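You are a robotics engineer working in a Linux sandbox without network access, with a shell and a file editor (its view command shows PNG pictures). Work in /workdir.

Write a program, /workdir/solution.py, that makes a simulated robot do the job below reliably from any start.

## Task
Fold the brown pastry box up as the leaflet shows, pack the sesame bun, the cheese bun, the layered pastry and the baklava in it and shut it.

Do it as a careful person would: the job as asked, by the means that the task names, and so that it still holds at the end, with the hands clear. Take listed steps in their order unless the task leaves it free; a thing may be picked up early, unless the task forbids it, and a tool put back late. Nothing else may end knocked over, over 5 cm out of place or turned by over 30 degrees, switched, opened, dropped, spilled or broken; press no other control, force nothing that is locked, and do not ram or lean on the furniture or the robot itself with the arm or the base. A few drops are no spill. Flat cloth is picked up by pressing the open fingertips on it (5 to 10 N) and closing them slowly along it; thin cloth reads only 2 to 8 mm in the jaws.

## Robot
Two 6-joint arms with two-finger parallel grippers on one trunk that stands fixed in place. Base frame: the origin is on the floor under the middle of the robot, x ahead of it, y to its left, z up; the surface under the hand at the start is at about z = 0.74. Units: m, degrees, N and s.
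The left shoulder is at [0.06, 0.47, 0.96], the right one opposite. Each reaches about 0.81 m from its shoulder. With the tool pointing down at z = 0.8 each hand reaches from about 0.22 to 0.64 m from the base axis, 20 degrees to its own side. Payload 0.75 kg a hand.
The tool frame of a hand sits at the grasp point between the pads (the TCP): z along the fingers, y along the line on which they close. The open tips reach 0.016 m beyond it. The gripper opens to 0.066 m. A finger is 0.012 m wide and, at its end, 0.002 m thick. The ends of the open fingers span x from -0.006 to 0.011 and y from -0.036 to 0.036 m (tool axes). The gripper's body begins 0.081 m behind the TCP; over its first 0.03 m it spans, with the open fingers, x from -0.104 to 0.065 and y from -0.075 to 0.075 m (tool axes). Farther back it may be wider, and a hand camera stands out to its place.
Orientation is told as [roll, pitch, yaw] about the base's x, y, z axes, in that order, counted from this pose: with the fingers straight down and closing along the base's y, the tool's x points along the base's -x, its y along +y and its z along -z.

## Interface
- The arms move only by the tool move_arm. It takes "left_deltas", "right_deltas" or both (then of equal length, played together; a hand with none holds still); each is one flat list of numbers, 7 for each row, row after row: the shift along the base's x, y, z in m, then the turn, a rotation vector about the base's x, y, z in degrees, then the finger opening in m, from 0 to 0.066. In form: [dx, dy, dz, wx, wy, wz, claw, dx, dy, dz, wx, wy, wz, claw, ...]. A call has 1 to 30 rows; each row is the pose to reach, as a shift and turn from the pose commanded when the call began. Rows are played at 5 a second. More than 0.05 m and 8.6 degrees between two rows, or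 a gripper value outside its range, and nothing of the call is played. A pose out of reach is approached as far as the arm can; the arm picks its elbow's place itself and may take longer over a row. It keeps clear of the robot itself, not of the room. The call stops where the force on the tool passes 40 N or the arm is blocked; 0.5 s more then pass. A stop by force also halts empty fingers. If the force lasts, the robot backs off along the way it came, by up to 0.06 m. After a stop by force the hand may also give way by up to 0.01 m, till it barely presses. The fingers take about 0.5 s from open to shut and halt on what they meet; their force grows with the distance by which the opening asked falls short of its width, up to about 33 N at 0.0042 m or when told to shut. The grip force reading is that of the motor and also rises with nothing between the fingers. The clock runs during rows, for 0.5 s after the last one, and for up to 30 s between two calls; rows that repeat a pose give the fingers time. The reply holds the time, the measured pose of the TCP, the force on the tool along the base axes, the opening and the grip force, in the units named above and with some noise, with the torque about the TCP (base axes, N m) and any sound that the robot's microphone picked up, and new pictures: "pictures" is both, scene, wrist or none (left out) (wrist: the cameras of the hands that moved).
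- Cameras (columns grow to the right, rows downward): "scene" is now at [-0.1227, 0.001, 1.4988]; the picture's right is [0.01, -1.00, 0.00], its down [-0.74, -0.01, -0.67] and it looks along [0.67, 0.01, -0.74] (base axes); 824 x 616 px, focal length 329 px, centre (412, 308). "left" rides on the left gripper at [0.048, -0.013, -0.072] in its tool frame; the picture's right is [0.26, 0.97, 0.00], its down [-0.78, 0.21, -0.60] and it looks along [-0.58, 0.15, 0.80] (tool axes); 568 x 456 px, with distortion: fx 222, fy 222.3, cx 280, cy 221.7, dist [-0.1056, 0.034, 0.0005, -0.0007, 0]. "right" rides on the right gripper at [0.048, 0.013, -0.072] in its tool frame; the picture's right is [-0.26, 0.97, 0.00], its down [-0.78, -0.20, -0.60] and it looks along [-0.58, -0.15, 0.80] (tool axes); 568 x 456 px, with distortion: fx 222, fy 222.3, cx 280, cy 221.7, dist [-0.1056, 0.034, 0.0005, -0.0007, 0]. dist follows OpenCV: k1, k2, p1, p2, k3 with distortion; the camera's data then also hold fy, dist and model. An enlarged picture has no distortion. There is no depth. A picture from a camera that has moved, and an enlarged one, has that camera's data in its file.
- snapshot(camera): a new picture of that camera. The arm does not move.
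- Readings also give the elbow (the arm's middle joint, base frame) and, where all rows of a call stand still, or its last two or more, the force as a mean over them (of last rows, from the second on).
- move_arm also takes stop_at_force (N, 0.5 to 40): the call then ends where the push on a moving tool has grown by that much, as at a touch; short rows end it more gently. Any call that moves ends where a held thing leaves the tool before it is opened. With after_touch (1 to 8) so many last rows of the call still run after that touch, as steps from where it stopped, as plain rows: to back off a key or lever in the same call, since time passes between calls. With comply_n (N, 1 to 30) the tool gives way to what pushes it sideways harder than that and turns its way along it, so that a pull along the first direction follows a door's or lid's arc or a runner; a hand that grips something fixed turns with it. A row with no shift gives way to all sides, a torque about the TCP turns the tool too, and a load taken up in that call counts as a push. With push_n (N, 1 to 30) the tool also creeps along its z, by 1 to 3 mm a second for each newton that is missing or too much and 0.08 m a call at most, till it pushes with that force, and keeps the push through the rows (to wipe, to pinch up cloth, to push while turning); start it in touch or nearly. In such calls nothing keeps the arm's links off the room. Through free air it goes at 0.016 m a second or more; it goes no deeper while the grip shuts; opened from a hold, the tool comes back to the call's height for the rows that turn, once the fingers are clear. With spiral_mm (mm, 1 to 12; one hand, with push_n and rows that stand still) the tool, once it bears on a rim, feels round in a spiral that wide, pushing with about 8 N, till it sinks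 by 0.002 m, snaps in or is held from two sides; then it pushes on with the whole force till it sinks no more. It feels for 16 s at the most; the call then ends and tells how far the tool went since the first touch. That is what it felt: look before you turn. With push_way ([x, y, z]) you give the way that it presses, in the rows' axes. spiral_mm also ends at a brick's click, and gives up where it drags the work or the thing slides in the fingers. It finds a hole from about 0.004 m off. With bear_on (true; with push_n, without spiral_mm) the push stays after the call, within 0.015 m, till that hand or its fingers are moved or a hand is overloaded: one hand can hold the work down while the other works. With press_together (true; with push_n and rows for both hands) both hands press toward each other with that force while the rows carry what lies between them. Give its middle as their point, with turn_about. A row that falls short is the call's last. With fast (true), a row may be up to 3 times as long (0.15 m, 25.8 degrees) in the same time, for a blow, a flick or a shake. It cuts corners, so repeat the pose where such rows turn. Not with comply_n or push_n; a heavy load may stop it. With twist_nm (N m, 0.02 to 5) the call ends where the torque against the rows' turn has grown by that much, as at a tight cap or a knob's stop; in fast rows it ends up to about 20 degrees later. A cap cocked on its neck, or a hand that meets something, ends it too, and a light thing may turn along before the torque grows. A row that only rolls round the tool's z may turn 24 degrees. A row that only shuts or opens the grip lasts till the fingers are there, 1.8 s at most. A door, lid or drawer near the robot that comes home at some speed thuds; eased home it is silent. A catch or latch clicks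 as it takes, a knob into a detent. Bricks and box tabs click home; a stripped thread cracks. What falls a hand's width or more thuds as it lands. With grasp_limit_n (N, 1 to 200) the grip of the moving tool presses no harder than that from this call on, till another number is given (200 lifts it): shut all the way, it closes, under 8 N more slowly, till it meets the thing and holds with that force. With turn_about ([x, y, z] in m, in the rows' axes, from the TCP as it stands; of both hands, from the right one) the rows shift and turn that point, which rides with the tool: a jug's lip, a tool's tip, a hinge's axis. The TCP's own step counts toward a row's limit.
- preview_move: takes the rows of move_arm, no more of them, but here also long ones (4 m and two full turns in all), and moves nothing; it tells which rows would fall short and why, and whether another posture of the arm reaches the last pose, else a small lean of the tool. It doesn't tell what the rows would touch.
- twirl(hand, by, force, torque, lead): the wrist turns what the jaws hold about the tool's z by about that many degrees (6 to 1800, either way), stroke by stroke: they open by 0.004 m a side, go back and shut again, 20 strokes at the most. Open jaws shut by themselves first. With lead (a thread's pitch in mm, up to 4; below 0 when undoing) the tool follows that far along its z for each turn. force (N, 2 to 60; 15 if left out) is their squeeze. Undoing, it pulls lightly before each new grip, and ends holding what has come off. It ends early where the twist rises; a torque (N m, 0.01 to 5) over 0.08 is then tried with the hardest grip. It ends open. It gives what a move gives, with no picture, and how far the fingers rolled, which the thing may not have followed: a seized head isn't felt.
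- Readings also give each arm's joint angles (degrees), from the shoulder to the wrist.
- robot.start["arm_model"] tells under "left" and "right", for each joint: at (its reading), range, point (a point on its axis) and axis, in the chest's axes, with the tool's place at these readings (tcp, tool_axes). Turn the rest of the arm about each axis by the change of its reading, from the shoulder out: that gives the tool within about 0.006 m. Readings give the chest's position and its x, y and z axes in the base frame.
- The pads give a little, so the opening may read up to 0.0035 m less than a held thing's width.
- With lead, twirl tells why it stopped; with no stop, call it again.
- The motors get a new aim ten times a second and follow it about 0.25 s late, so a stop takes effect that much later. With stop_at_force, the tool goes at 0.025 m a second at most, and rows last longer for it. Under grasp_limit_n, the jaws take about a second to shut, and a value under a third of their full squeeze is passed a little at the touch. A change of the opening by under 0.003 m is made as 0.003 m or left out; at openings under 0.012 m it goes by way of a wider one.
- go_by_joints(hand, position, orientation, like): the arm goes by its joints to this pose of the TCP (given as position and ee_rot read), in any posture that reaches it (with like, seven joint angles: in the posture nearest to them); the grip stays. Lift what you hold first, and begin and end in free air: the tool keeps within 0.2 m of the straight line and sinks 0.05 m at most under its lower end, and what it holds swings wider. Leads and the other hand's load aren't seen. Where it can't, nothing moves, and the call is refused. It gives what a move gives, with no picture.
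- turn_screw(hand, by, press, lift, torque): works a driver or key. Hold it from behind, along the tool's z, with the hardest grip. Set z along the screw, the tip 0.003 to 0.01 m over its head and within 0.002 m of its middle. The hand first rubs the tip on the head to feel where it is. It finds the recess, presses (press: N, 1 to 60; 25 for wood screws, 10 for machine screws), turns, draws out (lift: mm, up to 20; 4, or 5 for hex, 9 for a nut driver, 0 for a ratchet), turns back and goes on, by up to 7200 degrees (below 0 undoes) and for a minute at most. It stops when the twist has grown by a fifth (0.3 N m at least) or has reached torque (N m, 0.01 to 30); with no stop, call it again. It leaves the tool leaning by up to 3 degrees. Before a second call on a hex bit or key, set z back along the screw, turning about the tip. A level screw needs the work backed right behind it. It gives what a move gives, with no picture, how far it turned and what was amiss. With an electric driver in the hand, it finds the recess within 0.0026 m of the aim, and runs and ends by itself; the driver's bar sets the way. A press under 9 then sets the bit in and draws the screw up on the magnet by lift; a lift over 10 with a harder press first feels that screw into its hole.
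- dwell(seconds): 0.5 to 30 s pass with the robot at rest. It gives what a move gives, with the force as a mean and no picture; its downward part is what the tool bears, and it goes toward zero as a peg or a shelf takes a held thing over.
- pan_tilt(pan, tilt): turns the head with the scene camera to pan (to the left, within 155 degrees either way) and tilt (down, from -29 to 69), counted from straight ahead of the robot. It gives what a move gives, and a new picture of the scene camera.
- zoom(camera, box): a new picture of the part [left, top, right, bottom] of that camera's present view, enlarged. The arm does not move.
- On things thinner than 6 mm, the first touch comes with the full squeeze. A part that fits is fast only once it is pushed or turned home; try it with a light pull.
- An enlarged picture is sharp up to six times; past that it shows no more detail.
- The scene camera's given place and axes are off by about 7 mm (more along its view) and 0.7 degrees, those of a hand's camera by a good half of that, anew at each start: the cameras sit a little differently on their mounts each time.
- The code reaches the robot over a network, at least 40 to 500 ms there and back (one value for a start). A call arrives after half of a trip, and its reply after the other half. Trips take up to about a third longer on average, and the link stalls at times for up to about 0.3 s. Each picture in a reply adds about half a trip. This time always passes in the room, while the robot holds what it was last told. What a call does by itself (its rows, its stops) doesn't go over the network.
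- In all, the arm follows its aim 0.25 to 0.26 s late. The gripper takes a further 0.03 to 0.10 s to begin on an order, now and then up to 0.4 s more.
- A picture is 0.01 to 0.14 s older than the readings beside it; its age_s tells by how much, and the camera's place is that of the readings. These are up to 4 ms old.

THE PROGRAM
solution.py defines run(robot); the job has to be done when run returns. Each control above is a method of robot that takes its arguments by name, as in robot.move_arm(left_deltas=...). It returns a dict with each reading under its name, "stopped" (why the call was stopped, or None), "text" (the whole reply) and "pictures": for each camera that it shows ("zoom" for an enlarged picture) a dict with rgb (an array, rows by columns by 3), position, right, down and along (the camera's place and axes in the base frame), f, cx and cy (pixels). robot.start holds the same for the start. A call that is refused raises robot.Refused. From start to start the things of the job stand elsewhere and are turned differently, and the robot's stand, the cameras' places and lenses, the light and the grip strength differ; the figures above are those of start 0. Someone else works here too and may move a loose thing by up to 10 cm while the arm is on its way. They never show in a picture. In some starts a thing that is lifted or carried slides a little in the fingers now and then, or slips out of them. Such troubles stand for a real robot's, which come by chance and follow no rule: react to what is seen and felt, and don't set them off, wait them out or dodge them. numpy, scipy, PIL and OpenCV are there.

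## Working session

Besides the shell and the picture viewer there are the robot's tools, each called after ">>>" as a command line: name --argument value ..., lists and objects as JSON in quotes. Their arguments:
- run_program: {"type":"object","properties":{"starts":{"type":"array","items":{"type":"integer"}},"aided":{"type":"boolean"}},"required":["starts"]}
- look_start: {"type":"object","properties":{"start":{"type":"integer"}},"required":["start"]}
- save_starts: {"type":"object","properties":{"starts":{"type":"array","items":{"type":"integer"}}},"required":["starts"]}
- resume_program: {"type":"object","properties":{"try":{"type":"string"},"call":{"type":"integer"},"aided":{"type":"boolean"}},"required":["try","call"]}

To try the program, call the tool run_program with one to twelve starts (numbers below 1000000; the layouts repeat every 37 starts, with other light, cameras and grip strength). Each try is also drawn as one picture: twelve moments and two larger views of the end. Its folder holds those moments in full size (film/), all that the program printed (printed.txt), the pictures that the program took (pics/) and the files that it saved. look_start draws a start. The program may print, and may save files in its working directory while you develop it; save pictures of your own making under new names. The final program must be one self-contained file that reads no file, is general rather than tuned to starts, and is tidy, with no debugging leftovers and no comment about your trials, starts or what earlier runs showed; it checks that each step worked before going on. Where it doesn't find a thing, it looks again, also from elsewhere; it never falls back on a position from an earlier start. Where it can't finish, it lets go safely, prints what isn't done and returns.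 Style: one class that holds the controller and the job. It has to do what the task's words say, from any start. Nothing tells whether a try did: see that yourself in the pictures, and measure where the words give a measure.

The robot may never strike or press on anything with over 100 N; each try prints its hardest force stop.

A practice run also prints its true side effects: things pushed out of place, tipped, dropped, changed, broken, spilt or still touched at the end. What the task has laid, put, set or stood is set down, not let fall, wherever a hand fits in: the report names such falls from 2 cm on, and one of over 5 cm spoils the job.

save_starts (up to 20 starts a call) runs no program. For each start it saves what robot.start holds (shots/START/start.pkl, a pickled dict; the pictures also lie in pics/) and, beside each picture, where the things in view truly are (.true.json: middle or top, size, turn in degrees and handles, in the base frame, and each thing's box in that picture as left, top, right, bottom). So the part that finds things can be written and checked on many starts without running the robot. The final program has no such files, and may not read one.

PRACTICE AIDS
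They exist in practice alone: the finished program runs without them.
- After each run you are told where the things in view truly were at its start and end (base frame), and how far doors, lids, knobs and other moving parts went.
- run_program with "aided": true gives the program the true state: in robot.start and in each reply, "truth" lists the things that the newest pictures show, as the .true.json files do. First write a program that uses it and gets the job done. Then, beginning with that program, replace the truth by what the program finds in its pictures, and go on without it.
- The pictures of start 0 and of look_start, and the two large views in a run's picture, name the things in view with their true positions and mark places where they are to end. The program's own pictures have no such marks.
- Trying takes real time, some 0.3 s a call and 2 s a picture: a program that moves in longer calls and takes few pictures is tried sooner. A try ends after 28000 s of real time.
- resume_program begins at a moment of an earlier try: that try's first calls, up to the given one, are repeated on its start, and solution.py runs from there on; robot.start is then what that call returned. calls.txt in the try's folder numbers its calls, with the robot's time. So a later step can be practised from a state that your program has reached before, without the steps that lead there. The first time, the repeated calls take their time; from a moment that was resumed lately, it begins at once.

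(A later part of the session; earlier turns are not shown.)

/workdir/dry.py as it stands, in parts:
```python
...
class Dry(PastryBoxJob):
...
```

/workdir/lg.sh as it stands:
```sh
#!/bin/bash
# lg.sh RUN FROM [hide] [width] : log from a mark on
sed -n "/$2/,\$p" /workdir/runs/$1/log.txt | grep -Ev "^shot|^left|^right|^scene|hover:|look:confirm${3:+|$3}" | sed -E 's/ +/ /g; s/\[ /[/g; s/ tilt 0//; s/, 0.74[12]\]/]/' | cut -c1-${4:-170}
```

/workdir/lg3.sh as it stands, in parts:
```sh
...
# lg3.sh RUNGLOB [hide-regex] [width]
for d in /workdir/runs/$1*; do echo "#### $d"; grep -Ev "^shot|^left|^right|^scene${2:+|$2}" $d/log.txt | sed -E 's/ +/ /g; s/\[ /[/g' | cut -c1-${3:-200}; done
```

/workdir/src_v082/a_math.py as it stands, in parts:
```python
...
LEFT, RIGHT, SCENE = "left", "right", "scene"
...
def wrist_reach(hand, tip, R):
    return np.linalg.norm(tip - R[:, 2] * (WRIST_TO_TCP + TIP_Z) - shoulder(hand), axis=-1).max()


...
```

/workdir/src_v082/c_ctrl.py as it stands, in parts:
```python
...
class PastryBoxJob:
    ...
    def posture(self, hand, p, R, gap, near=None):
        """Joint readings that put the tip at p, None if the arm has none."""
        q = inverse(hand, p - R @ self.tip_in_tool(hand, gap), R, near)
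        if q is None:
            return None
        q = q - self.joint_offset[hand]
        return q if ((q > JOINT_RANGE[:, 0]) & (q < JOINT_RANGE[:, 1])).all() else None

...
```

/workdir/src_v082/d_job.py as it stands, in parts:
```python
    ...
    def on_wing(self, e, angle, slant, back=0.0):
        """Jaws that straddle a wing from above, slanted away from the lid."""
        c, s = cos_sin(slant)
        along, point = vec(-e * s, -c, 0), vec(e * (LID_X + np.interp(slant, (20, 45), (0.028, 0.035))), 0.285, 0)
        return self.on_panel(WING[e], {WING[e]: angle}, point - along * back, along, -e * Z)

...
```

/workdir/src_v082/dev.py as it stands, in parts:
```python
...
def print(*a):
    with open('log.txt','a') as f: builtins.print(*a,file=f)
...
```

View /workdir/runs/082_start75/film.png

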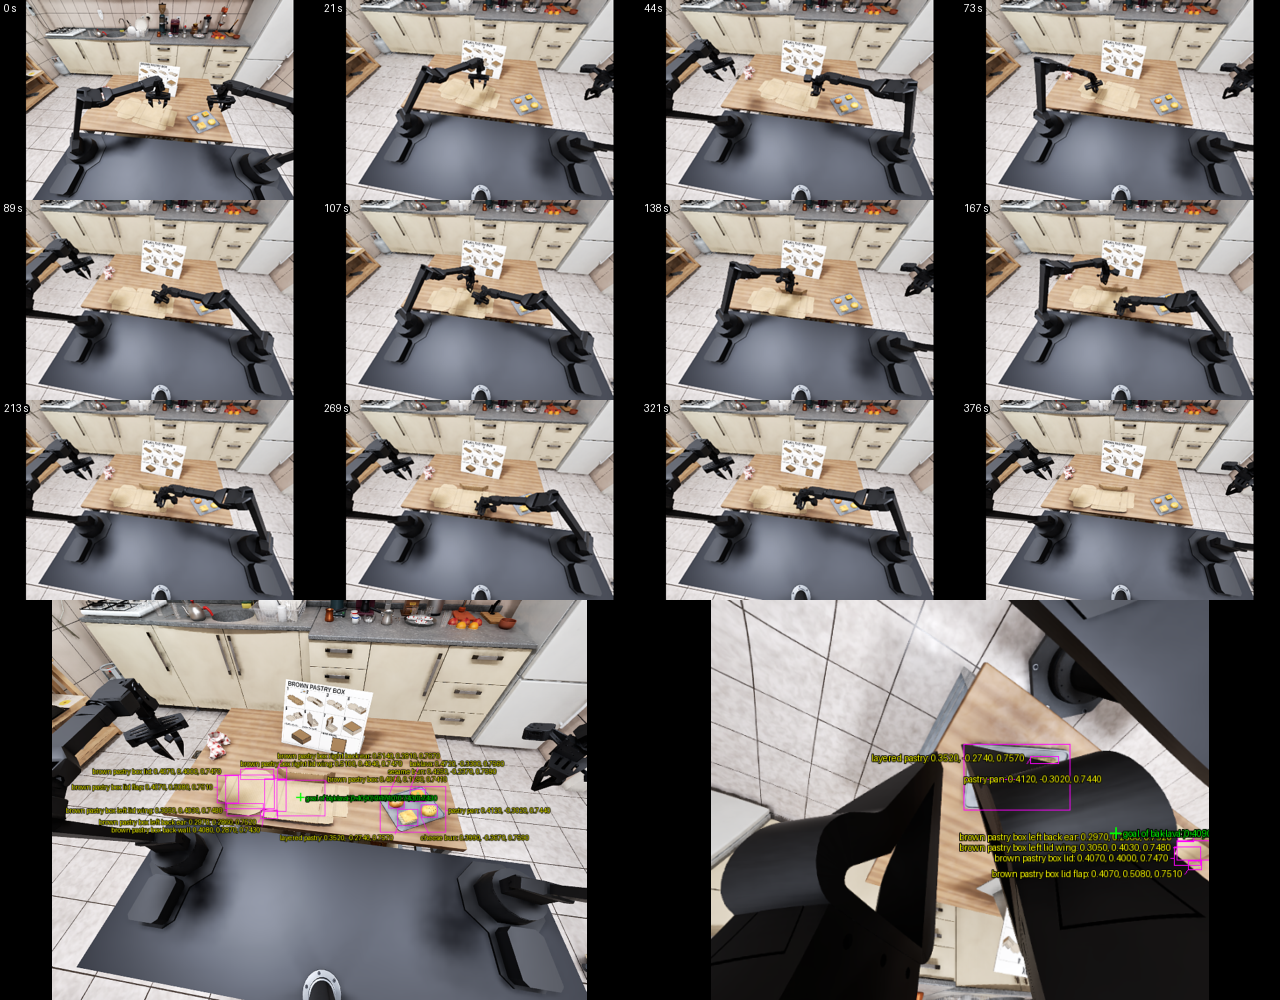

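```bash
cd /workdir; ./lg.sh 082_start42 's1 call' 'press_down|let_go|SETTLE' 150 | grep -B7 -A3 'Starting over' | head -14; echo; ./lg.sh 082_start42 's4 call' 'press_down|let_go|SETTLE|release_wall' 400 | sed -E 's/fw=[^ ]* top=[^ ]* in=[^ ]* //; s/ S\+=[^ ]* S-=[^ ]*//; s/ E\+f.*//' | head -36; for s in 41 46 53 54 55 56; do ./lg.sh 082_start$s 's4 call' 'press_down|let_go|SETTLE|release_wall' 400 | sed -n '1,/s7 call/p' | grep look:check | grep -oE 'bw=[^ ]* lid=[^ ]*' | tr '\n' ';'; echo; done
```

```text
 > look:raise_side [91] true [0.398, 0.165] 0.0 est-true [1.2 2.8] -0.1 q 0.75 bw=3/0 lid=-2?/0 S+=90/94 S-=20/19 W-=1?/0 E+f=-43/-43 E+b=-43/-43 E-b=
[94] pry:1224 l B [-134.7 6.2 5.1] err [0.7 1.2 -0.8] F [-9.1 2.8 4. ] g 65.9 q [56 26 118 -14 30 153]
[94] pry:1224 r B [17.9 -70.6 5.6] err [-0. 4.2 1.1] F [4.5 1.2 22.4] g 0.0 q [53 63 51 22 40 34]
[95] pry:1232 l B [-110.3 8.6 29.5] err [4.5 2.4 -1.8] F [-4.2 -1.3 -6.1] g 65.9 q [53 23 115 -13 35 149]
[95] pry:1232 r B [17.8 -70.6 5.6] err [-0.2 4.2 1.1] F [2.4 4.5 21.9] g 0.0 q [53 63 51 22 40 34]
STOPPED stopped in row 17 (left hand): the force on the tool passed its limit at 40 N (the readings are from after the stop); the commanded pose is no
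[96] raise_side:1270 l B [-51.8 19.7 24.9] err [0. 0. 0.] F [0.2 -2. 4.5] g 20.4 q [47 26 112 -11 35 141]
Starting over, as the arm was stopped: stopped in row 17 (left hand): the force on the tool passed its limit at 40 N (the readings are from after the 
 > look:take_stock [103] true [0.412, 0.162] -2.0 est-true [-0.3 3.8] -2.4 q 0.77 bw=2/0 lid=-2/0 S+=90/94 S-=78/72 W-=1/0 E+f=-43/-43 E+b=-43/-43 E-f
 bring_to [400. 165. 0.] from [411.7 165.8 -2.4]
[107] grip_wall:1131 l B [82.7 -1.4 38.4] err [-1.2 -1.5 -1.6] F [-0.6 -0.2 3.6] g 1.9 q [37 47 68 -2 63 121]
--
[285] fold_wing:1501 l B [-81.6 37.2 193.8] err [1.5 0.2 -1.4] F [-2.1 5.5 0.6] g 15.9 q [65 37 74 -26 117 -29]
 > look:check [288] true [0.367, 0.151] 0.0 est-true [-1.4 2.8] 0.3 q 0.80 fw=89.5/90 top=90.5/90 in=88.7/90 bw=42/40 lid=56?/58 flap=-41/19 S+=89/90 

===== s4 call 240 t 639.9
 bring_to [350. 150. 0.] from [363.7 152.4 0.1]
[244] grip_wall:1131 l B [-1.8 -85.4 28.3] err [-1.5 1.4 -1.7] F [0.7 -1.1 6.4] g 8.9 q [54 44 77 -2 58 52]
[245] crease_back_wall:1418 l B [1.4 45.1 178.9] err [1.4 2.2 0.6] F [-0.3 -1.3 2.6] g 9.6 q [16 13 127 82 60 -47]
[246] crease_back_wall:1419 l B [-0.1 -86.6 29.4] err [-0.1 1.4 -0.6] F [-3.2 5. -0.3] g 8.9 q [54 44 77 -2 58 51]
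 > look:check [250] true [0.367, 0.151] 0.0 est-true [-1.3 3. ] 0.1 q 0.77 bw=13/13 lid=4/4 W-=1/0
 bring_to [350. 140. 0.] from [365.7 154. 0.1]
 > look:hold_front_wall [255] true [0.367, 0.151] 0.0 est-true [-0.3 3.2] 0.3 q 0.83 bw=13/13 lid=4?/4 W-=1?/0
[259] raise_lid:1446 l B [0.8 -3.9 187.8] err [0.8 0.4 -1.1] F [-2.2 5. 0.4] g 65.9 q [50 24 78 -3 76 48]
[260] raise_lid:1447 l B [0.5 224.5 192.5] err [0.5 1.6 -0.9] F [4.3 0.7 0.3] g 65.9 q [7 -4 118 25 64 -7]
[261] raise_lid:1448 l B [0.6 260. 268.3] err [0.6 1.2 -2.1] F [0.3 -0.2 -3.2] g 65.9 q [0 -9 108 23 80 -6]
 > look:check [263] true [0.367, 0.151] 0.0 est-true [-1.4 2.7] 0.3 q 0.74 bw=13?/35 lid=17?/18 flap=1/0 W-=1?/0
[267] crease_lid:1474 l B [1.1 -7.1 103.3] err [1.1 0.1 0.2] F [-1.7 2.5 1.2] g 38.9 q [43 20 105 13 44 120]
[268] crease_lid:1475 l B [2.3 247.3 135.2] err [2.3 0.8 -0.2] F [-2.4 -0.5 1.4] g 38.9 q [-20 19 126 54 75 32]
 > look:check [271] true [0.368, 0.15] 0.0 est-true [-1.4 3.9] 0.2 q 0.75 bw=44/42 lid=56?/59 flap=-40/13 W-=1?/0
===== s5 call 271 t 730.7
[275] fold_wing:1497 l B [-112.2 107. 171.1] err [-1.2 3.5 -4.1] F [0.1 -0.2 1. ] g 2.2 q [66 -7 128 -28 61 -106]
[276] fold_wing:1498 l B [-62.7 85.9 167.2] err [0.1 1.5 -4.2] F [-0.7 0.8 -0.5] g 2.2 q [49 21 93 -8 92 4]
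[277] fold_wing:1501 l B [-96.4 56.5 206.3] err [-2.5 2.4 -2.2] F [-1.7 2.2 -0.9] g 16.3 q [64 15 95 -20 93 -42]
 > look:check [280] true [0.367, 0.15] 0.0 est-true [-1.3 3.7] 0.2 q 0.78 bw=43/41 lid=56?/59 flap=-40/16 W-=74/77
[283] fold_wing:1497 l B [-89.5 73.6 168.7] err [1.1 -0.9 -0.5] F [1.5 -5.8 0.6] g 1.9 q [68 30 92 -31 103 -34]
[284] fold_wing:1498 l B [-51.5 96.1 172.4] err [-1.8 -1.4 -0.7] F [4. -2.2 -0.9] g 2.2 q [38 35 78 5 113 20]
[285] fold_wing:1501 l B [-81.6 37.2 193.8] err [1.5 0.2 -1.4] F [-2.1 5.5 0.6] g 15.9 q [65 37 74 -26 117 -29]
 > look:check [288] true [0.367, 0.151] 0.0 est-true [-1.4 2.8] 0.3 q 0.80 bw=42/40 lid=56?/58 flap=-41/19 W-=90/91
[291] fold_wing:1497 l B [111.2 112.6 175.3] err [0.2 0.6 0.5] F [0.2 -0.6 0. ] g 1.9 q [27 42 53 -1 104 26]
[292] fold_wing:1498 l B [61.9 92.7 171.7] err [-1. -0.2 -0.3] F [2.4 -4.5 -0.3] g 2.2 q [46 20 92 -29 72 -85]
[293] fold_wing:1501 l B [94. 66.1 210.2] err [0.1 1.6 -0.6] F [-6.2 5.1 -1.1] g 16.3 q [42 42 48 -21 109 -40]
 > look:check [296] true [0.368, 0.151] 0.0 est-true [-1.5 3.2] -0.2 q 0.79 bw=40/39 lid=56?/58 flap=-41/-40 W+=74/71 W-=90?/91
[298] fold_wing:1497 l B [104.3 55.5 199.4] err [-0.1 1.5 2.1] F [-6.1 6.8 -1.2] g 30.0 q [46 54 35 -36 117 -41]
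Starting over, as the left hand cannot go to [0.5 0.2 0.9].
 > look:take_stock [305] true [0.368, 0.151] 0.0 est-true [-1.6 3.3] -0.3 q 0.78 bw=40/39 lid=56/57 flap=-41/-40 W+=74/70 W-=90/91
 bring_to [350. 140. 0.] from [366.4 154.3 -0.3]
 > look:hold_front_wall [310] true [0.368, 0.151] 0.0 est-true [-1.8 3.2] -0.1 q 0.81 bw=40/39 lid=56?/57 flap=-41?/-40 W+=74?/70 W-=90?/91
[312] fold_wing:1497 l B [105.8 55.5 198.1] err [1.2 1.4 0.7] F [-6.6 6.9 -1.1] g 29.2 q [46 54 34 -36 117 -41]
Starting over, as the left hand cannot go to [0.5 0.2 0.9].
 > look:take_stock [319] true [0.368, 0.151] 0.0 est-true [-1.6 3.2] -0.3 q 0.78 bw=40/39 lid=56/57 flap=-41/-40 W+=74/70 W-=90/91
bw=17/15 lid=-1/1;bw=17?/36 lid=15?/16;bw=17?/42 lid=31?/34;bw=17?/41 lid=32/34;bw=17?/40 lid=32/34;bw=17?/39 lid=32/34;bw=17?/41 lid=30/32;bw=17?/34 lid=22/24;
bw=16/15 lid=-1/-1;bw=16?/37 lid=14?/14;bw=45/44 lid=33?/33;bw=45?/43 lid=31/32;bw=45?/44 lid=29/30;bw=45?/44 lid=28/29;bw=45?/44 lid=29/29;bw=45?/31 lid=24/25;
bw=16/14 lid=-1/-1;bw=16?/36 lid=14?/15;bw=44/42 lid=32?/34;bw=44/43 lid=30/32;bw=43/42 lid=32/33;bw=41/41 lid=32/33;bw=42/41 lid=31/32;bw=33/33 lid=25/26;
bw=17/16 lid=-1/-1;bw=17?/49 lid=13?/1;bw=36/35 lid=45?/46;bw=35/34 lid=45?/46;bw=35/34 lid=44?/45;bw=33/32 lid=45?/46;bw=32/31 lid=45?/46;bw=32?/27 lid=30/32;
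bw=16/15 lid=-1/-0;bw=39/41 lid=13?/12;bw=45/44 lid=36?/38;bw=46/45 lid=36?/37;bw=44/43 lid=36?/37;bw=44/44 lid=36/36;bw=40/39 lid=36?/37;bw=40?/31 lid=28/29;
bw=16/13 lid=-1/1;bw=16?/35 lid=15?/17;bw=16?/42 lid=31?/34;bw=16?/41 lid=31/34;bw=16?/41 lid=31/34;bw=16?/39 lid=31/33;bw=16?/40 lid=30/31;bw=16?/31 lid=25/27;
```

```bash
cd /workdir; cat dry.py; cat t46.py | head -30; grep -n "JOINT_RANGE" src/a_math.py | head -3; grep -A1 "look:take_stock \[103\]" runs/082_start42/log.txt | head -1 | cut -c100-300
```

```text
# dev: dry run with an ideal robot; reports reach, joint ranges, hand-hand and platform distances
from hm import *
import sys
class Dry(PastryBoxJob):
    def __init__(s,place,folds={}):
        s.joint_offset={h:np.zeros(6) for h in MIRROR}; s.box=flat_pose(*place); s.folds=with_angles(np.zeros(15),folds) if folds else np.zeros(15)
        s.room=lambda p: np.ones(len(p)); s.clicks=2; s.packed=[]; s.questions=(); s.hands={}; s.log=[]
        for h in MIRROR:
            s.hands[h]=st=SimpleNamespace(finger=0,lag=np.zeros(6),trim=np.zeros(6),p=vec(0.3,-0.52*MIRROR[h],1.03),R=s.leaning(0,0,45,False),gap=.066,push=NONE)
            st.q=s.posture(h,st.p,st.R,st.gap)
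    def joints(s,h): return s.hands[h].q
    def gap(s,h): return max(s.hands[h].gap,.04*(s.hands[h].gap==0 and bool(s.packed is None)))
    def tip(s,h): return s.hands[h].p.copy()
    def settle(s,h): pass
    def look(s,*a,**k): pass
    def bring_to(s,*a): pass
    def station(s,*a): pass
    def play(s,*a,**k): pass
    def move(s,paths,step=.03,twist=7,hold=0,**k):
        paths={h:[p] if isinstance(p,dict) else p for h,p in paths.items()}; rows=s.spread_out(paths,step,twist)
        f=sys._getframe(1); tag=f.f_code.co_name+':%d'%f.f_lineno
        for k in range(len(list(rows.values())[0])):
            for h in rows:
                st=s.hands[h]; r=rows[h][k]; q=inverse(h,r['p']-r['R']@s.tip_in_tool(h,r['gap']),r['R'],st.q)
                vars(st).update(r)
                if q is not None: st.q=q
            C={h:cloud(st.p,st.R,st.gap,st.finger)[::3] for h,st in s.hands.items()}
            d=dist(C[LEFT],C[RIGHT]) if np.linalg.norm(s.hands[LEFT].p-s.hands[RIGHT].p)<.4 else .3
            for h in rows:
                st=s.hands[h]; c=C[h]; pl=np.hypot(np.maximum(c[:,0]-PLATFORM_X,0),np.maximum(c[:,2]-PLATFORM_Z,0)).min()
                s.log.append((tag,h,wrist_reach(h,st.p+0,st.R) if 0 else np.linalg.norm(st.p-st.R@s.tip_in_tool(h,st.gap)-st.R[:,2]*WRIST_TO_TCP-shoulder(h)),d,pl,*np.degrees(st.q)))
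    def report(s,name):
        for h in MIRROR:
            L=[l for l in s.log if l[1]==h]
            if not L: continue
            A=np.array([l[2:] for l in L]); w=lambda i:L[i][0]
            print('%-14s'%name,h[0],'reach %.3f..%.3f(%s)'%(A[:,0].min(),A[:,0].max(),w(A[:,0].argmax())),'hands %.0f(%s)'%(A[:,1].min()*1e3,w(A[:,1].argmin())),'plat %.0f'%(A[:,2].min()*1e3),'J2 %d J3 %d J4 %d..%d J5 %d..%d J6 %d..%d'%(A[:,4].min(),A[:,5].max(),A[:,6].min(),A[:,6].max(),A[:,7].min(),A[:,7].max(),A[:,8].min(),A[:,8].max()))
def dry(name,place,folds,f):
    b=Dry(place,folds)
    try: f(b)
    except Setback as e: print(name,place,'SETBACK',e)
    b.report('%s %.3f %.3f'%(name,*place[:2])); return b
SIDES={7:94,8:94,11:-40,12:-40,13:-40,14:-40}; EARS={7:92,8:92,11:88,12:88,13:88,14:88}; TRAY={**EARS,1:90,2:90,3:90}
from dry import *
for e,f in ((-1,-1),(-1,1),(1,-1),(1,1)):
  for x in (.37,.395):
    b=Dry((x,.177,-1),SIDES); Rr=b.leaning(0,-28,-90); cr=cloud(b.at(0,-.19,.005),Rr,.05)
    for gap in (.045,):
      for start in (15,0,-15,-30,-43):
        g=b.on_ear(e,f,start); p=b.on_ear(e,f,-43,92)['p']; c=cloud(p,g['R'],gap)
        d=np.hypot(np.maximum(c[:,0]-PLATFORM_X,0),np.maximum(c[:,2]-PLATFORM_Z,0)); i=d.argmin()
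        cd=card(b,with_angles(b.folds,{EAR[e,f]:-43,SIDE[e]:92}),[EAR[e,f]])
        print(e,f,x,gap,start,'plat %.0f'%(d[i]*1e3),'ear %.1f'%(dist(cd,c)*1e3),'hands %.0f'%(dist(cr,c)*1e3),'xmax %.0f'%(c[:,0].max()*1e3),qq(b,LEFT,p,g['R'],gap))
100:JOINT_RANGE = np.radians([[-175, 175], [-104, 70], [2, 178], [-175, 175], [-105, 126], [-175, 175]])
w=2/0 lid=-2/0 S+=90/94 S-=78/72 W-=1/0 E+f=-43/-43 E+b=-43/-43 E-f=-17/-17 E-b=-17/-19
```

```bash
cd /workdir; cat > t47.py <<'E'
from dry import *
import itertools
def ok(b,g,gap=0.002):
    q=b.posture(LEFT,g['p'],g['R'],gap)
    return q is not None and wrist_reach(LEFT,g['p'],g['R'])<.598
for place in ((.35,.14,0),(.372,.155,0),(.35,.12,0),(.37,.125,0),(.335,.16,0)):
  print(place)
  for e in (-1,1):
    for slant,rest,top,back in ((20,0,136,.042),(45,74,162,.042)):
      s=''
      for rise in range(50,116,5):
        bw=min(44,rise*.58); b=Dry(place,{**TRAY,BACK:bw,LID:rise-bw})
        h=ok(b,b.on_wing(e,rest,slant,back),.03); g=ok(b,b.on_wing(e,rest,slant))
        al=[ok(b,b.on_wing(e,a,slant)) for a in np.linspace(rest,top,18)]
        s+=' %d:%s'%(rise,('h' if h else '-')+('g' if g else '-')+('A' if all(al) else '%d'%np.linspace(rest,top,18)[al.index(False)]))
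      print('  ',e,slant,s)
E
python3 t47.py
```

```text
(0.35, 0.14, 0)
   -1 20  50:hg24 55:hg16 60:hgA 65:hgA 70:hgA 75:hgA 80:hgA 85:hgA 90:hgA 95:hgA 100:hgA 105:hgA 110:hgA 115:hgA
   -1 45  50:hgA 55:hgA 60:hgA 65:hgA 70:hgA 75:hgA 80:hgA 85:hgA 90:hgA 95:hgA 100:hgA 105:hgA 110:hg105 115:-g89
   1 20  50:hgA 55:hgA 60:hgA 65:hgA 70:hgA 75:hgA 80:hgA 85:hgA 90:hgA 95:hgA 100:hgA 105:-gA 110:-g24 115:--0
   1 45  50:hgA 55:hgA 60:hgA 65:hgA 70:hgA 75:hgA 80:hgA 85:-gA 90:-gA 95:--74 100:--74 105:--74 110:--74 115:--74
(0.372, 0.155, 0)
   -1 20  50:hgA 55:hgA 60:hg8 65:--0 70:hgA 75:hgA 80:hgA 85:hgA 90:hgA 95:hgA 100:hgA 105:hgA 110:hgA 115:hgA
   -1 45  50:hgA 55:hgA 60:hgA 65:hgA 70:hgA 75:hgA 80:hgA 85:hgA 90:hgA 95:hgA 100:hgA 105:hgA 110:hg110 115:hg94
   1 20  50:hgA 55:hgA 60:hgA 65:hgA 70:hgA 75:hgA 80:hgA 85:hgA 90:hgA 95:hgA 100:-gA 105:-gA 110:-g8 115:--0
   1 45  50:hgA 55:hgA 60:hgA 65:hgA 70:hgA 75:hgA 80:hgA 85:-gA 90:-gA 95:--74 100:--74 105:--74 110:--74 115:--74
(0.35, 0.12, 0)
   -1 20  50:hgA 55:hgA 60:--0 65:hgA 70:hgA 75:hgA 80:hgA 85:hgA 90:hgA 95:hgA 100:hgA 105:hgA 110:hgA 115:hgA
   -1 45  50:hgA 55:hgA 60:hgA 65:hgA 70:hgA 75:hgA 80:hgA 85:hgA 90:hgA 95:hgA 100:hgA 105:hg110 110:-g94 115:-g84
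   1 20  50:hgA 55:hgA 60:hgA 65:hgA 70:hgA 75:hgA 80:hgA 85:hgA 90:hgA 95:hgA 100:-gA 105:-g24 110:--0 115:--0
   1 45  50:hgA 55:hgA 60:hgA 65:hgA 70:hgA 75:hgA 80:hgA 85:-gA 90:--74 95:--74 100:--74 105:--74 110:--74 115:--74
(0.37, 0.125, 0)
   -1 20  50:hg24 55:hgA 60:-gA 65:hgA 70:hgA 75:hgA 80:hgA 85:hgA 90:hgA 95:hgA 100:hgA 105:hgA 110:hgA 115:hgA
   -1 45  50:hgA 55:hgA 60:hgA 65:hgA 70:hgA 75:hgA 80:hgA 85:hgA 90:hgA 95:hgA 100:hgA 105:hg110 110:hg94 115:-g84
   1 20  50:hgA 55:hgA 60:hgA 65:hgA 70:hgA 75:hgA 80:hgA 85:hgA 90:hgA 95:-gA 100:-g32 105:--0 110:--0 115:--0
   1 45  50:hgA 55:hgA 60:hgA 65:hgA 70:hgA 75:hgA 80:-gA 85:-gA 90:--74 95:--74 100:--74 105:--74 110:--74 115:--74
(0.335, 0.16, 0)
   -1 20  50:hgA 55:hg16 60:hg8 65:hgA 70:hgA 75:hgA 80:hgA 85:hgA 90:hgA 95:hgA 100:hgA 105:hgA 110:hgA 115:hgA
   -1 45  50:hgA 55:hgA 60:hgA 65:hgA 70:hgA 75:hgA 80:hgA 85:hgA 90:hgA 95:hgA 100:hgA 105:hgA 110:hgA 115:hg99
   1 20  50:hgA 55:hgA 60:hgA 65:hgA 70:hgA 75:hgA 80:hgA 85:hgA 90:hgA 95:hgA 100:hgA 105:hgA 110:hgA 115:-gA
   1 45  50:hgA 55:hgA 60:hgA 65:hgA 70:hgA 75:hgA 80:hgA 85:hgA 90:-gA 95:-gA 100:--74 105:--74 110:--74 115:--74
```

```bash
cd /workdir; for s in 076_start38 076_start50 076_start53 076_start56 082_start41 082_start42 082_start46 082_start53 082_start54 082_start55 082_start56; do grep "raise_side:1270" runs/$s/log.txt | sed -E 's/ +/ /g; s/\[ /[/g; s/raise_side:1270//' | tr '\n' '|' | sed -E 's/ g [0-9.]+ q \[[^]]*\]//g'; echo; done; ./lg.sh 082_start42 '\[107\]' 'press_down|let_go|SETTLE' 150 | head -12; sed -n 96,100p runs/082_start42/calls.txt | cut -c1-200; ls runs/082_start42/pics | sed -n 1,400p | grep -E '^(09[0-9]|10[0-4])' | tr '\n' ' '
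```

```text
[61]  l B [43.5 23.1 16.6] err [-1.3 -1.9 0.8] F [4.3 0.3 21.9]|[108]  l B [-44.4 20.7 16.1] err [0.4 -4.3 0.3] F [-5.4 -1. 15.9]|
[61]  l B [44.5 19.4 17.9] err [-0.4 -5.6 2.1] F [6.9 -0.8 23.1]|[115]  l B [-45.7 17.1 16.7] err [-0.8 -7.9 0.9] F [-5.8 -1.5 17.3]|
[61]  l B [44. 23.9 17.3] err [-0.8 -1.1 1.5] F [5.3 -0.4 23.7]|[106]  l B [-46.1 21.5 17.4] err [-1.3 -3.5 1.6] F [-7.8 -0.9 16. ]|
[72]  l B [43.6 21.6 18. ] err [-1.2 -3.4 2.2] F [8.8 -3.3 18.6]|[117]  l B [-45.1 19.3 16.9] err [-0.2 -5.7 1.1] F [-6.4 -1.2 16.7]|
[50]  l B [42.1 18.6 17.1] err [-2.8 -6.4 1.3] F [8.3 -2.7 18. ]|[97]  l B [-44.7 19.5 16.5] err [0.2 -5.5 0.7] F [-4.8 -2.4 14.5]|
[50]  l B [42.7 21.6 18.6] err [-2.1 -3.4 2.8] F [5.3 -0.5 21.9]|[96]  l B [-51.8 19.7 24.9] err [0. 0. 0.] F [0.2 -2. 4.5]|[121]  l B [-47.8 27.6 17.7] err [-2.9 2.6 1.9] F [-11.7 3.3 25.5]|
[61]  l B [43.6 22.4 17.3] err [-1.3 -2.6 1.5] F [5.2 -0.7 21.9]|[108]  l B [-46.4 21.1 16.4] err [-1.5 -3.9 0.6] F [-7.4 0.6 19.9]|
[61]  l B [44.2 22.9 17.6] err [-0.7 -2.1 1.8] F [5.2 -0.5 21.9]|[106]  l B [-45.9 21.4 17.1] err [-1.1 -3.6 1.3] F [-7.2 -0.4 16.2]|
[61]  l B [44.6 20.4 18.5] err [-0.3 -4.6 2.7] F [9.3 -2.2 22.3]|[108]  l B [-46.4 20.1 17.1] err [-1.5 -4.9 1.3] F [-7.1 -1.7 16.6]|
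[52]  l B [42.5 22.8 16.6] err [-2.4 -2.2 0.8] F [6. -1.6 20.1]|[108]  l B [-47. 20.5 16.1] err [-2.2 -4.5 0.3] F [-9. -0.7 18. ]|
[72]  l B [43.5 21.7 18.1] err [-1.4 -3.3 2.3] F [8.5 -3.5 19.3]|[119]  l B [-43.6 20.6 16.9] err [1.3 -4.4 1.1] F [-6.9 -1. 16.7]|
[107] grip_wall:1131 l B [82.7 -1.4 38.4] err [-1.2 -1.5 -1.6] F [-0.6 -0.2 3.6] g 1.9 q [37 47 68 -2 63 121]
[108] lead:1143 l B [73.2 4.8 39.4] err [1.2 2.4 -0.6] F [5.3 -3.4 -2.1] g 1.9 q [37 45 72 -2 61 124]
[109] release_wall:1134 l B [84.8 2.5 39.6] err [1. 2.4 -0.4] F [4.4 -0.7 -1.1] g 25.9 q [37 45 73 -2 61 124]
 > look:bring_to [112] true [0.4, 0.166] 0.0 est-true [0.5 3. ] -0.2 q 0.79 bw=2/0 lid=-2/0 S+=90/94 S-=78/72 W-=1/0 E+f=-43/-43 E+b=-43/-43 E-f=-17?/
 > look:raise_side [117] true [0.401, 0.167] 0.0 est-true [0.3 5.3] -0.0 q 0.79 bw=2/0 lid=-2?/0 S+=90/94 S-=78/72 W-=1?/0 E+f=-43/-43 E+b=-43/-43 E-f
[121] raise_side:1270 l B [-47.8 27.6 17.7] err [-2.9 2.6 1.9] F [-11.7 3.3 25.5] g 21.5 q [46 27 112 -12 34 140]
[122] raise_side:1271 l B [-96.6 30.1 46.3] err [0.9 5.1 0.1] F [3. -2.8 -1.6] g 20.4 q [51 18 120 -13 35 146]
 > look:check [125] true [0.402, 0.165] 0.0 est-true [-0.5 4.5] -0.2 q 0.80 bw=2/0 lid=-2/0 S+=90/94 S-=95/92 W-=1/0 E+f=-43/-43 E+b=-43/-43 E-f=-44/-
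===== s2 call 125 t 322.4
 bring_to [395. 175. 0.] from [401.5 169.5 -0.2]
 > look:fold_ear [130] true [0.402, 0.166] 0.0 est-true [-0.1 4.5] -0.1 q 0.80 bw=2?/0 lid=-2?/0 S+=90/94 S-=95/92 W-=1?/0 E+f=-43/-43 E+b=-43?/-43 E-
[134] fold_ear:1300 l B [92.9 121.4 32.4] err [-0.8 -2.4 -1.2] F [3. -1.5 -2.4] g 18.1 q [25 35 93 -5 46 -82]
96 250.1 s move_arm
97 251.6 s move_arm
98 252.9 s move_arm
99 257.3 s move_arm
100 259.5 s move_arm
093_zoom.json 093_zoom.png 
```

```bash
cd /workdir; for s in 076_start50 082_start41 082_start46 082_start53 082_start54 082_start55 082_start56; do ./lg.sh $s 's4 call' 'press_down|let_go|SETTLE|release_wall' 400 | sed -n '1,/s7 call/p' | grep look:check | tail -n +3 | sed -E 's/.*(flap=[^ ]*).*/\1/; s/^ > look.*/0/' | tr '\n' ' '; ./lg.sh $s 's6 call' 'xx' 400 | grep -m1 look:check | grep -oE 'W[+-]=[^ ]*' | tr '\n' ' '; echo; done; ./lg.sh 082_start41 's3 call' 'press_down|let_go|SETTLE|release_wall|grip_wall|crease_by|lead' 135 | sed -n '1,/s4 call/p' | tail -22
```

```text
flap=-42/0 flap=-42/-36 flap=-43/-36 flap=-43/-36 flap=-43/-46 flap=80/80 W+=90/92 W-=90?/89 
flap=-51/-52 flap=-51/-52 flap=-53/-54 flap=-53/-54 flap=-53/-55 flap=81/84 W+=90/92 W-=89?/90 
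flap=-49/-51 flap=-49/-51 flap=-52/-53 flap=-51/-54 flap=-52/-54 flap=79/78 W+=90/91 W-=90?/89 
flap=-55/-56 flap=-55/-57 flap=-58/-60 flap=-58/-60 flap=-58/-60 flap=80/81 W+=90/92 W-=90?/90 
flap=-41/-34 flap=-41/-35 flap=-42/-35 flap=-42/-34 flap=-42/-36 flap=81/81 W+=90/92 W-=90?/90 
flap=-43/-40 flap=-43/-40 flap=-44/-39 flap=-44/-39 flap=-44/-46 flap=79/82 W+=89/89 W-=90?/93 
flap=-51/-52 flap=-51/-52 flap=-54/-55 flap=-53/-55 flap=-54/-55 flap=79/82 W+=90/92 W-=90?/90 
[178] stand_front_wall_up:1346 r B [0.4 -87.9 103.9] err [0.4 -1.3 0.4] F [-2.7 -4.4 0.4] g 63.8 q [54 37 85 32 33 26]
[179] roll_inner_wall:1359 r B [1.6 -82.2 20.3] err [1.6 0.3 -0.2] F [2.4 8.3 -2.5] g 11.7 q [72 59 55 -41 59 89]
[180] roll_inner_wall:1360 r B [2.7 -83.6 21.7] err [2.7 -1.1 1.2] F [-2. -8. 1.6] g 3.3 q [72 59 53 -40 60 87]
[181] draw_down:1372 r B [2. -82.7 20.9] err [2. -0.2 0.4] F [3.4 8.7 -2.5] g 8.8 q [72 59 54 -40 60 88]
[182] draw_down:1373 r B [2. -83.4 20.5] err [2. -0.9 0. ] F [-2.4 -8.6 2.1] g 0.0 q [72 60 53 -40 60 88]
[183] draw_down:1374 r B [-1.5 -86.2 7.7] err [-1.5 -3.7 -5.3] F [-2.8 -6.5 15.2] g 0.0 q [73 61 53 -40 60 88]
[184] roll_inner_wall:1365 r B [-1.8 -61.2 16.4] err [-1.8 -0.7 -2.6] F [-0.7 -0.7 -1.5] g 49.9 q [73 60 54 -40 59 88]
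 > look:check [188] true [0.365, 0.143] -1.0 est-true [-6.8 5.1] -0.9 q 0.80 fw=18.1/20 top=0.2/-1 in=0.3/-1 bw=2/0 lid=-1/0 S+=90/86 S
 bring_to [350. 145. 0.] from [358.2 148.1 -0.9]
 > look:hold_floor [193] true [0.365, 0.143] -1.0 est-true [-6.8 5.1] -0.9 q 0.82 fw=18.1/20 top=0.2/-1 in=0.3?/-1 bw=2/0 lid=-1/0 S+=9
[196] stand_front_wall_up:1346 r B [5.1 -89.2 104. ] err [5.1 -2.6 0.5] F [-2.9 -6.5 1.5] g 64.2 q [53 38 84 32 33 27]
[197] roll_inner_wall:1359 r B [1.3 -75.6 22.3] err [1.3 6.9 1.8] F [5.6 14.9 -5.3] g 14.7 q [72 59 54 -41 58 89]
[198] roll_inner_wall:1360 r B [1.3 -81.2 22.5] err [1.3 1.3 2. ] F [-4. -13. 5.4] g 8.6 q [72 60 52 -40 61 87]
[199] draw_down:1372 r B [0.8 -81.8 21.3] err [0.8 0.7 0.8] F [2.2 4.1 -6.4] g 8.1 q [72 59 54 -41 59 88]
[200] draw_down:1373 r B [0.5 -81.1 21.2] err [0.5 1.4 0.7] F [-4.9 -14.1 5.4] g 8.8 q [73 60 52 -40 61 87]
SOUND ['heard: click, click']
[201] draw_down:1374 r B [0.8 -80.8 7.9] err [0.8 1.7 -5.1] F [0.1 -0.7 10.2] g 9.2 q [72 62 52 -40 60 88]
[202] roll_inner_wall:1365 r B [0.2 -62. 18. ] err [0.2 -1.5 -1. ] F [0.9 0.2 -3.2] g 50.2 q [72 60 54 -40 59 87]
 > look:check [206] true [0.368, 0.145] 0.0 est-true [-6.4 8.1] 0.1 q 0.80 fw=89.5/86 top=80.6/77 in=98.5/107 bw=2/0 lid=-2/0 S+=90/86 
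[211] seat_tabs:1380 r B [-2.9 -79.9 56. ] err [-2.9 0.2 -2.5] F [2.8 6.1 28.9] g 60.3 q [57 47 71 22 38 128]
 > look:check [214] true [0.367, 0.142] 0.0 est-true [-6.3 7. ] 0.2 q 0.83 fw=89.5/87 top=95.0/86 in=84.2/99 bw=2/0 lid=-2/0 S+=90/86 S
===== s4 call 214 t 538.5
```

```bash
cd /workdir; for s in 082_start41 082_start42 082_start46 082_start53 082_start54 082_start55; do echo $s; grep -B3 "stand_front_wall_up:1346" runs/$s/log.txt | grep -E "hover|hold_floor|SETTLE" | sed -E 's/ +/ /g; s/\[ /[/g; s/ tilt 0//' | cut -c1-120; done; ./lg.sh 082_start42 's3 call' 'press_down|let_go|SETTLE|release_wall|grip_wall|crease_by|lead' 125 | sed -n '1,/s4 call/p' | grep -A7 -m1 stand_front
```

```text
082_start41
 > look:hold_floor [175] true [0.364, 0.141, 0.741] -1.0 est-true [-6.9 5.9] -1.1 q 0.81 fw=18.7/21 top=0.3/-2 in=0.0?/-
[177] hover:1064 r B [-0.9 -208.5 30.8] err [-0.9 0.2 1.4] F [-0.4 -0. 1.4] g 21.8 q [45 34 108 60 26 -12]
 > look:hold_floor [193] true [0.365, 0.143, 0.741] -1.0 est-true [-6.8 5.1] -0.9 q 0.82 fw=18.1/20 top=0.2/-1 in=0.3?/-
[195] hover:1064 r B [-0.4 -210.2 28.1] err [-0.4 -1.2 -0. ] F [-1.1 -0.6 2.3] g 20.0 q [45 35 107 59 26 -12]
082_start42
 > look:hold_floor [219] true [0.363, 0.148, 0.741] 0.0 est-true [-0.9 3.8] -0.0 q 0.83 fw=19.9/22 top=0.3/-2 bw=2/0 lid
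[221] hover:1064 r B [-0.6 -210.2 31.6] err [-0.6 -2.2 -0.6] F [-1.9 -1.1 2.8] g 26.6 q [43 35 105 58 29 -11]
082_start46
 > look:hold_floor [186] true [0.348, 0.161, 0.741] 0.0 est-true [-4.7 -1.1] -0.5 q 0.84 fw=19.5/20 in=0.1?/-2 bw=2/0 li
[188] hover:1064 r B [0.5 -209.9 27.8] err [0.5 -1. -1. ] F [-0.9 -1.4 2. ] g 20.6 q [45 35 107 67 25 -11]
082_start53
 > look:hold_floor [193] true [0.357, 0.144, 0.741] 0.0 est-true [0.2 1.6] -0.1 q 0.90 fw=19.8/20 in=0.1?/-1 bw=2/0 lid=
SETTLE right [0.3 -2.7 -1.4]
[195] hover:1064 r B [0.2 -210. 28.7] err [0.2 -1. 0.5] F [-1.4 -1.9 1.9] g 19.9 q [42 34 107 65 29 -16]
082_start54
 > look:hold_floor [186] true [0.359, 0.146, 0.741] 0.0 est-true [-0.2 -2.6] -0.3 q 0.77 fw=19.1/21 top=0.3/-1 in=0.1?/-
SETTLE right [1.5 -3. -0. ]
[188] hover:1064 r B [-1.6 -209.3 27.4] err [-1.6 -0.9 -3. ] F [-0.8 -1.6 1.6] g 24.1 q [41 34 108 69 28 -13]
082_start55
 > look:hold_floor [186] true [0.367, 0.151, 0.741] 0.0 est-true [-4.6 -0.3] -0.4 q 0.87 fw=18.7/20 in=0.1?/-3 bw=2/0 li
[188] hover:1064 r B [-1. -209.2 26.9] err [-1. -0.2 -1.1] F [-1. -0.5 1. ] g 19.6 q [42 35 105 66 28 -13]
[222] stand_front_wall_up:1346 r B [5.1 -90.4 103.7] err [5.1 -3.9 0.2] F [-2.8 -5.7 0.4] g 64.4 q [52 39 82 35 36 23]
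[223] roll_inner_wall:1359 r B [3.2 -79.1 22.2] err [3.2 3.4 1.7] F [4.8 8.5 -3.6] g 12.9 q [71 60 52 -38 61 84]
[224] roll_inner_wall:1360 r B [3.4 -83.2 22.5] err [3.4 -0.7 2. ] F [-4.5 -11.8 5.3] g 8.5 q [71 61 50 -37 63 83]
[225] draw_down:1372 r B [2. -83.3 20.4] err [2. -0.8 -0.1] F [3. 8.9 -3.4] g 8.9 q [71 61 51 -37 62 83]
[226] draw_down:1373 r B [1.8 -82.8 21.2] err [1.8 -0.3 0.7] F [-7.6 -17.8 7.1] g 8.9 q [71 62 49 -37 64 83]
SOUND ['heard: click, click']
[227] draw_down:1374 r B [3.6 -83.1 15.4] err [3.6 -0.6 2.4] F [-2.6 -7.3 18. ] g 8.9 q [71 62 49 -37 63 83]
[228] roll_inner_wall:1365 r B [2. -61.9 18.3] err [2. -1.4 -0.7] F [0.6 0.8 -2. ] g 50.0 q [71 61 51 -37 62 84]
```

```bash
cd /workdir; ./lg.sh 082_start42 's3 call' 'press_down|let_go|SETTLE|release_wall|lead' 135 | sed -n '1,/stand_front/p' | head -24;  ./lg.sh 082_start56 's7 call' 'press_down|let_go|SETTLE|release_wall|lead' 200 | grep -B6 -A6 'Starting over' | cut -c1-260
```

```text
===== s3 call 166 t 462.3
 bring_to [350. 145. 0.] from [402. 160.1 4.1]
[170] grip_wall:1131 l B [87.1 -1.1 39. ] err [-1.7 -1.2 -1. ] F [-0.4 -0.5 3.9] g 1.9 q [37 46 71 -2 62 128]
 > look:bring_to [175] true [0.355, 0.145] 1.0 est-true [-0.9 3.3] 0.8 q 0.93 bw=2/0 lid=-2/0 S+=90/87 S-=92/90 W-=1/0 E+f=87/87 E+b=82
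 > look:crease_by_tipping [180] true [0.356, 0.146] 1.0 est-true [-1.5 3.9] 0.8 q 0.93 bw=2/0 lid=-2?/0 S+=90/87 S-=92/90 W-=1?/0 E+f=8
[184] grip_wall:1131 l B [86.9 50.8 38.9] err [-1.6 0.7 -1.1] F [-3. 1.4 6.6] g 2.2 q [24 32 105 44 38 76]
STOPPED stopped in row 7 (left hand): the held thing left the tool; the commanded pose is now the measured one []
[186] crease_by_tipping:1205 l B [87.9 -32.5 131.8] err [-0.7 -2. -0.8] F [-5.3 5.8 -1. ] g 0.0 q [49 51 44 -15 98 136]
[187] crease_by_tipping:1206 l B [89.8 29.3 85.6] err [1.1 1.6 -0.4] F [4.9 -4.2 -2.2] g 0.0 q [35 30 91 8 52 117]
[188] crease_by_tipping:1207 r B [-11.3 -153.8 86.1] err [4.3 5.7 11.4] F [2.8 3.2 -2. ] g 0.0 q [52 32 94 33 34 112]
[189] crease_by_tipping:1208 l B [100.8 45. 55.1] err [12.1 -5. 15.1] F [4.9 -2.9 13.8] g 0.0 q [24 31 104 44 37 77]
 > look:check [195] true [0.356, 0.147] 1.0 est-true [-0.4 5.5] 0.1 q 0.67 fw=0.0/2 top=0.3/-1 in=0.2/1 bw=3/0 lid=-1/0 S+=76/87 S-=91/
 bring_to [350. 145. 0.] from [355.6 152.5 0.1]
 > look:crease_by_tipping [200] true [0.357, 0.147] 1.0 est-true [-1.8 3.5] 0.4 q 0.71 fw=-0.0/2 top=0.3/-1 in=0.2/1 bw=3/0 lid=-1?/0 S
[204] grip_wall:1131 l B [86.1 48.8 40.4] err [-2.5 -1.3 0.4] F [-0.2 1.8 6.6] g 2.2 q [24 32 105 44 38 76]
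[205] crease_by_tipping:1205 l B [89.2 -29.9 134.1] err [0.5 0.6 1.5] F [-10. 9. 0.5] g 2.2 q [49 51 43 -16 99 136]
[206] crease_by_tipping:1206 l B [87.3 27.6 86.3] err [-1.4 -0.2 0.4] F [1.5 -2.8 -1.1] g 2.2 q [35 30 90 8 53 117]
[207] crease_by_tipping:1207 r B [-12.6 -155.1 75.6] err [2.9 0.8 0.9] F [3.1 4.2 -1.1] g 0.0 q [52 33 93 32 34 114]
[208] crease_by_tipping:1208 l B [91.3 50.6 41.7] err [2.7 0.6 1.7] F [-0.1 0.2 1.3] g 2.2 q [24 32 105 43 38 77]
 > look:check [214] true [0.363, 0.148] 0.0 est-true [-1.2 3.8] 0.0 q 0.84 fw=19.9/22 top=0.3/-2 bw=2/0 lid=-2/0 S+=90/87 S-=91/90 W-=1
 bring_to [350. 145. 0.] from [361.8 151.8 0. ]
 > look:hold_floor [219] true [0.363, 0.148] 0.0 est-true [-0.9 3.8] -0.0 q 0.83 fw=19.9/22 top=0.3/-2 bw=2/0 lid=-2/0 S+=90/87 S-=91/9
[222] stand_front_wall_up:1346 r B [5.1 -90.4 103.7] err [5.1 -3.9 0.2] F [-2.8 -5.7 0.4] g 64.4 q [52 39 82 35 36 23]
 > look:check [303] true [0.347, 0.102] 0.0 est-true [4.2 -0.6] 0.1 q 0.79 fw=89.5?/90 top=92.9?/90 in=86.3?/90 bw=33/30 lid=25/27 flap=79/82 S+=90? S-=90?/90 W+=90/92 W-=90/90 E+f=90?/86 E+b=88/87 E-
 pastries [('bak', '0.94', 'r0.23', 'bak [3.9 -3.5] dyaw -1 B[112.9 -426.7 16. ]'), ('bun', '0.93', 'r0.25', 'ses [3. -3.5] dyaw -1 B[187. -352.8 19. ]'), ('bun', '0.93', 'r0.11', 'che [2.9 -3.2] dyaw
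 carry bun [31. 29.] swing -46 tip 0 tool [10.4 45. -88.7]
[309] look_down_on:1600 r B [189.7 -356.5 87.4] err [-0.3 -0.2 0.4] F [0.9 -0.7 2.7] g 65.8 q [22 27 101 10 26 155]
 down bun 0.93 ses [2.9 -1.5] dyaw 0 B[187. -352.8 19. ]
[311] look_down_on:1600 r B [189.2 -354.3 51.7] err [-0.8 0.1 -0.3] F [1.2 0.2 2.3] g 65.8 q [22 32 101 13 22 151]
Starting over, as the bun is no longer where it was.
 > look:take_stock [317] true [0.347, 0.102] 0.0 est-true [4.2 -0.6] 0.1 q 0.79 fw=89.5?/90 top=92.9?/90 in=86.3?/90 bw=33/30 lid=25/27 flap=79/82 S+=90? S-=90?/90 W+=90/92 W-=90/90 E+f=90?/86 E+b=88/
 bring_to [350. 100. 0.] from [351.2 101.4 0.1]
 > look:check [318] true [0.347, 0.102] 0.0 est-true [4.2 -0.6] 0.1 q 0.79 fw=89.5?/90 top=92.9?/90 in=86.3?/90 bw=33/30 lid=25/27 flap=79/82 S+=90? S-=90?/90 W+=90/92 W-=90/90 E+f=90?/86 E+b=88/87 E-
 pastries [('bak', '0.94', 'r0.23', 'bak [3.9 -3.5] dyaw -1 B[112.9 -426.7 16. ]'), ('bun', '0.92', 'r0.11', 'che [2.9 -3.2] dyaw -2 B[55. -368.5 19. ]'), ('lay', '0.88', 'r0.20', 'lay [3.7 -3.1] dyaw
 carry bun [31. 29.] swing -49 tip 0 tool [10.4 45. -88.7]
[324] look_down_on:1600 r B [153.2 -359.3 87.1] err [0.9 -0.6 0.1] F [0.8 -0.4 2.1] g 65.8 q [25 22 110 5 21 165]
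```

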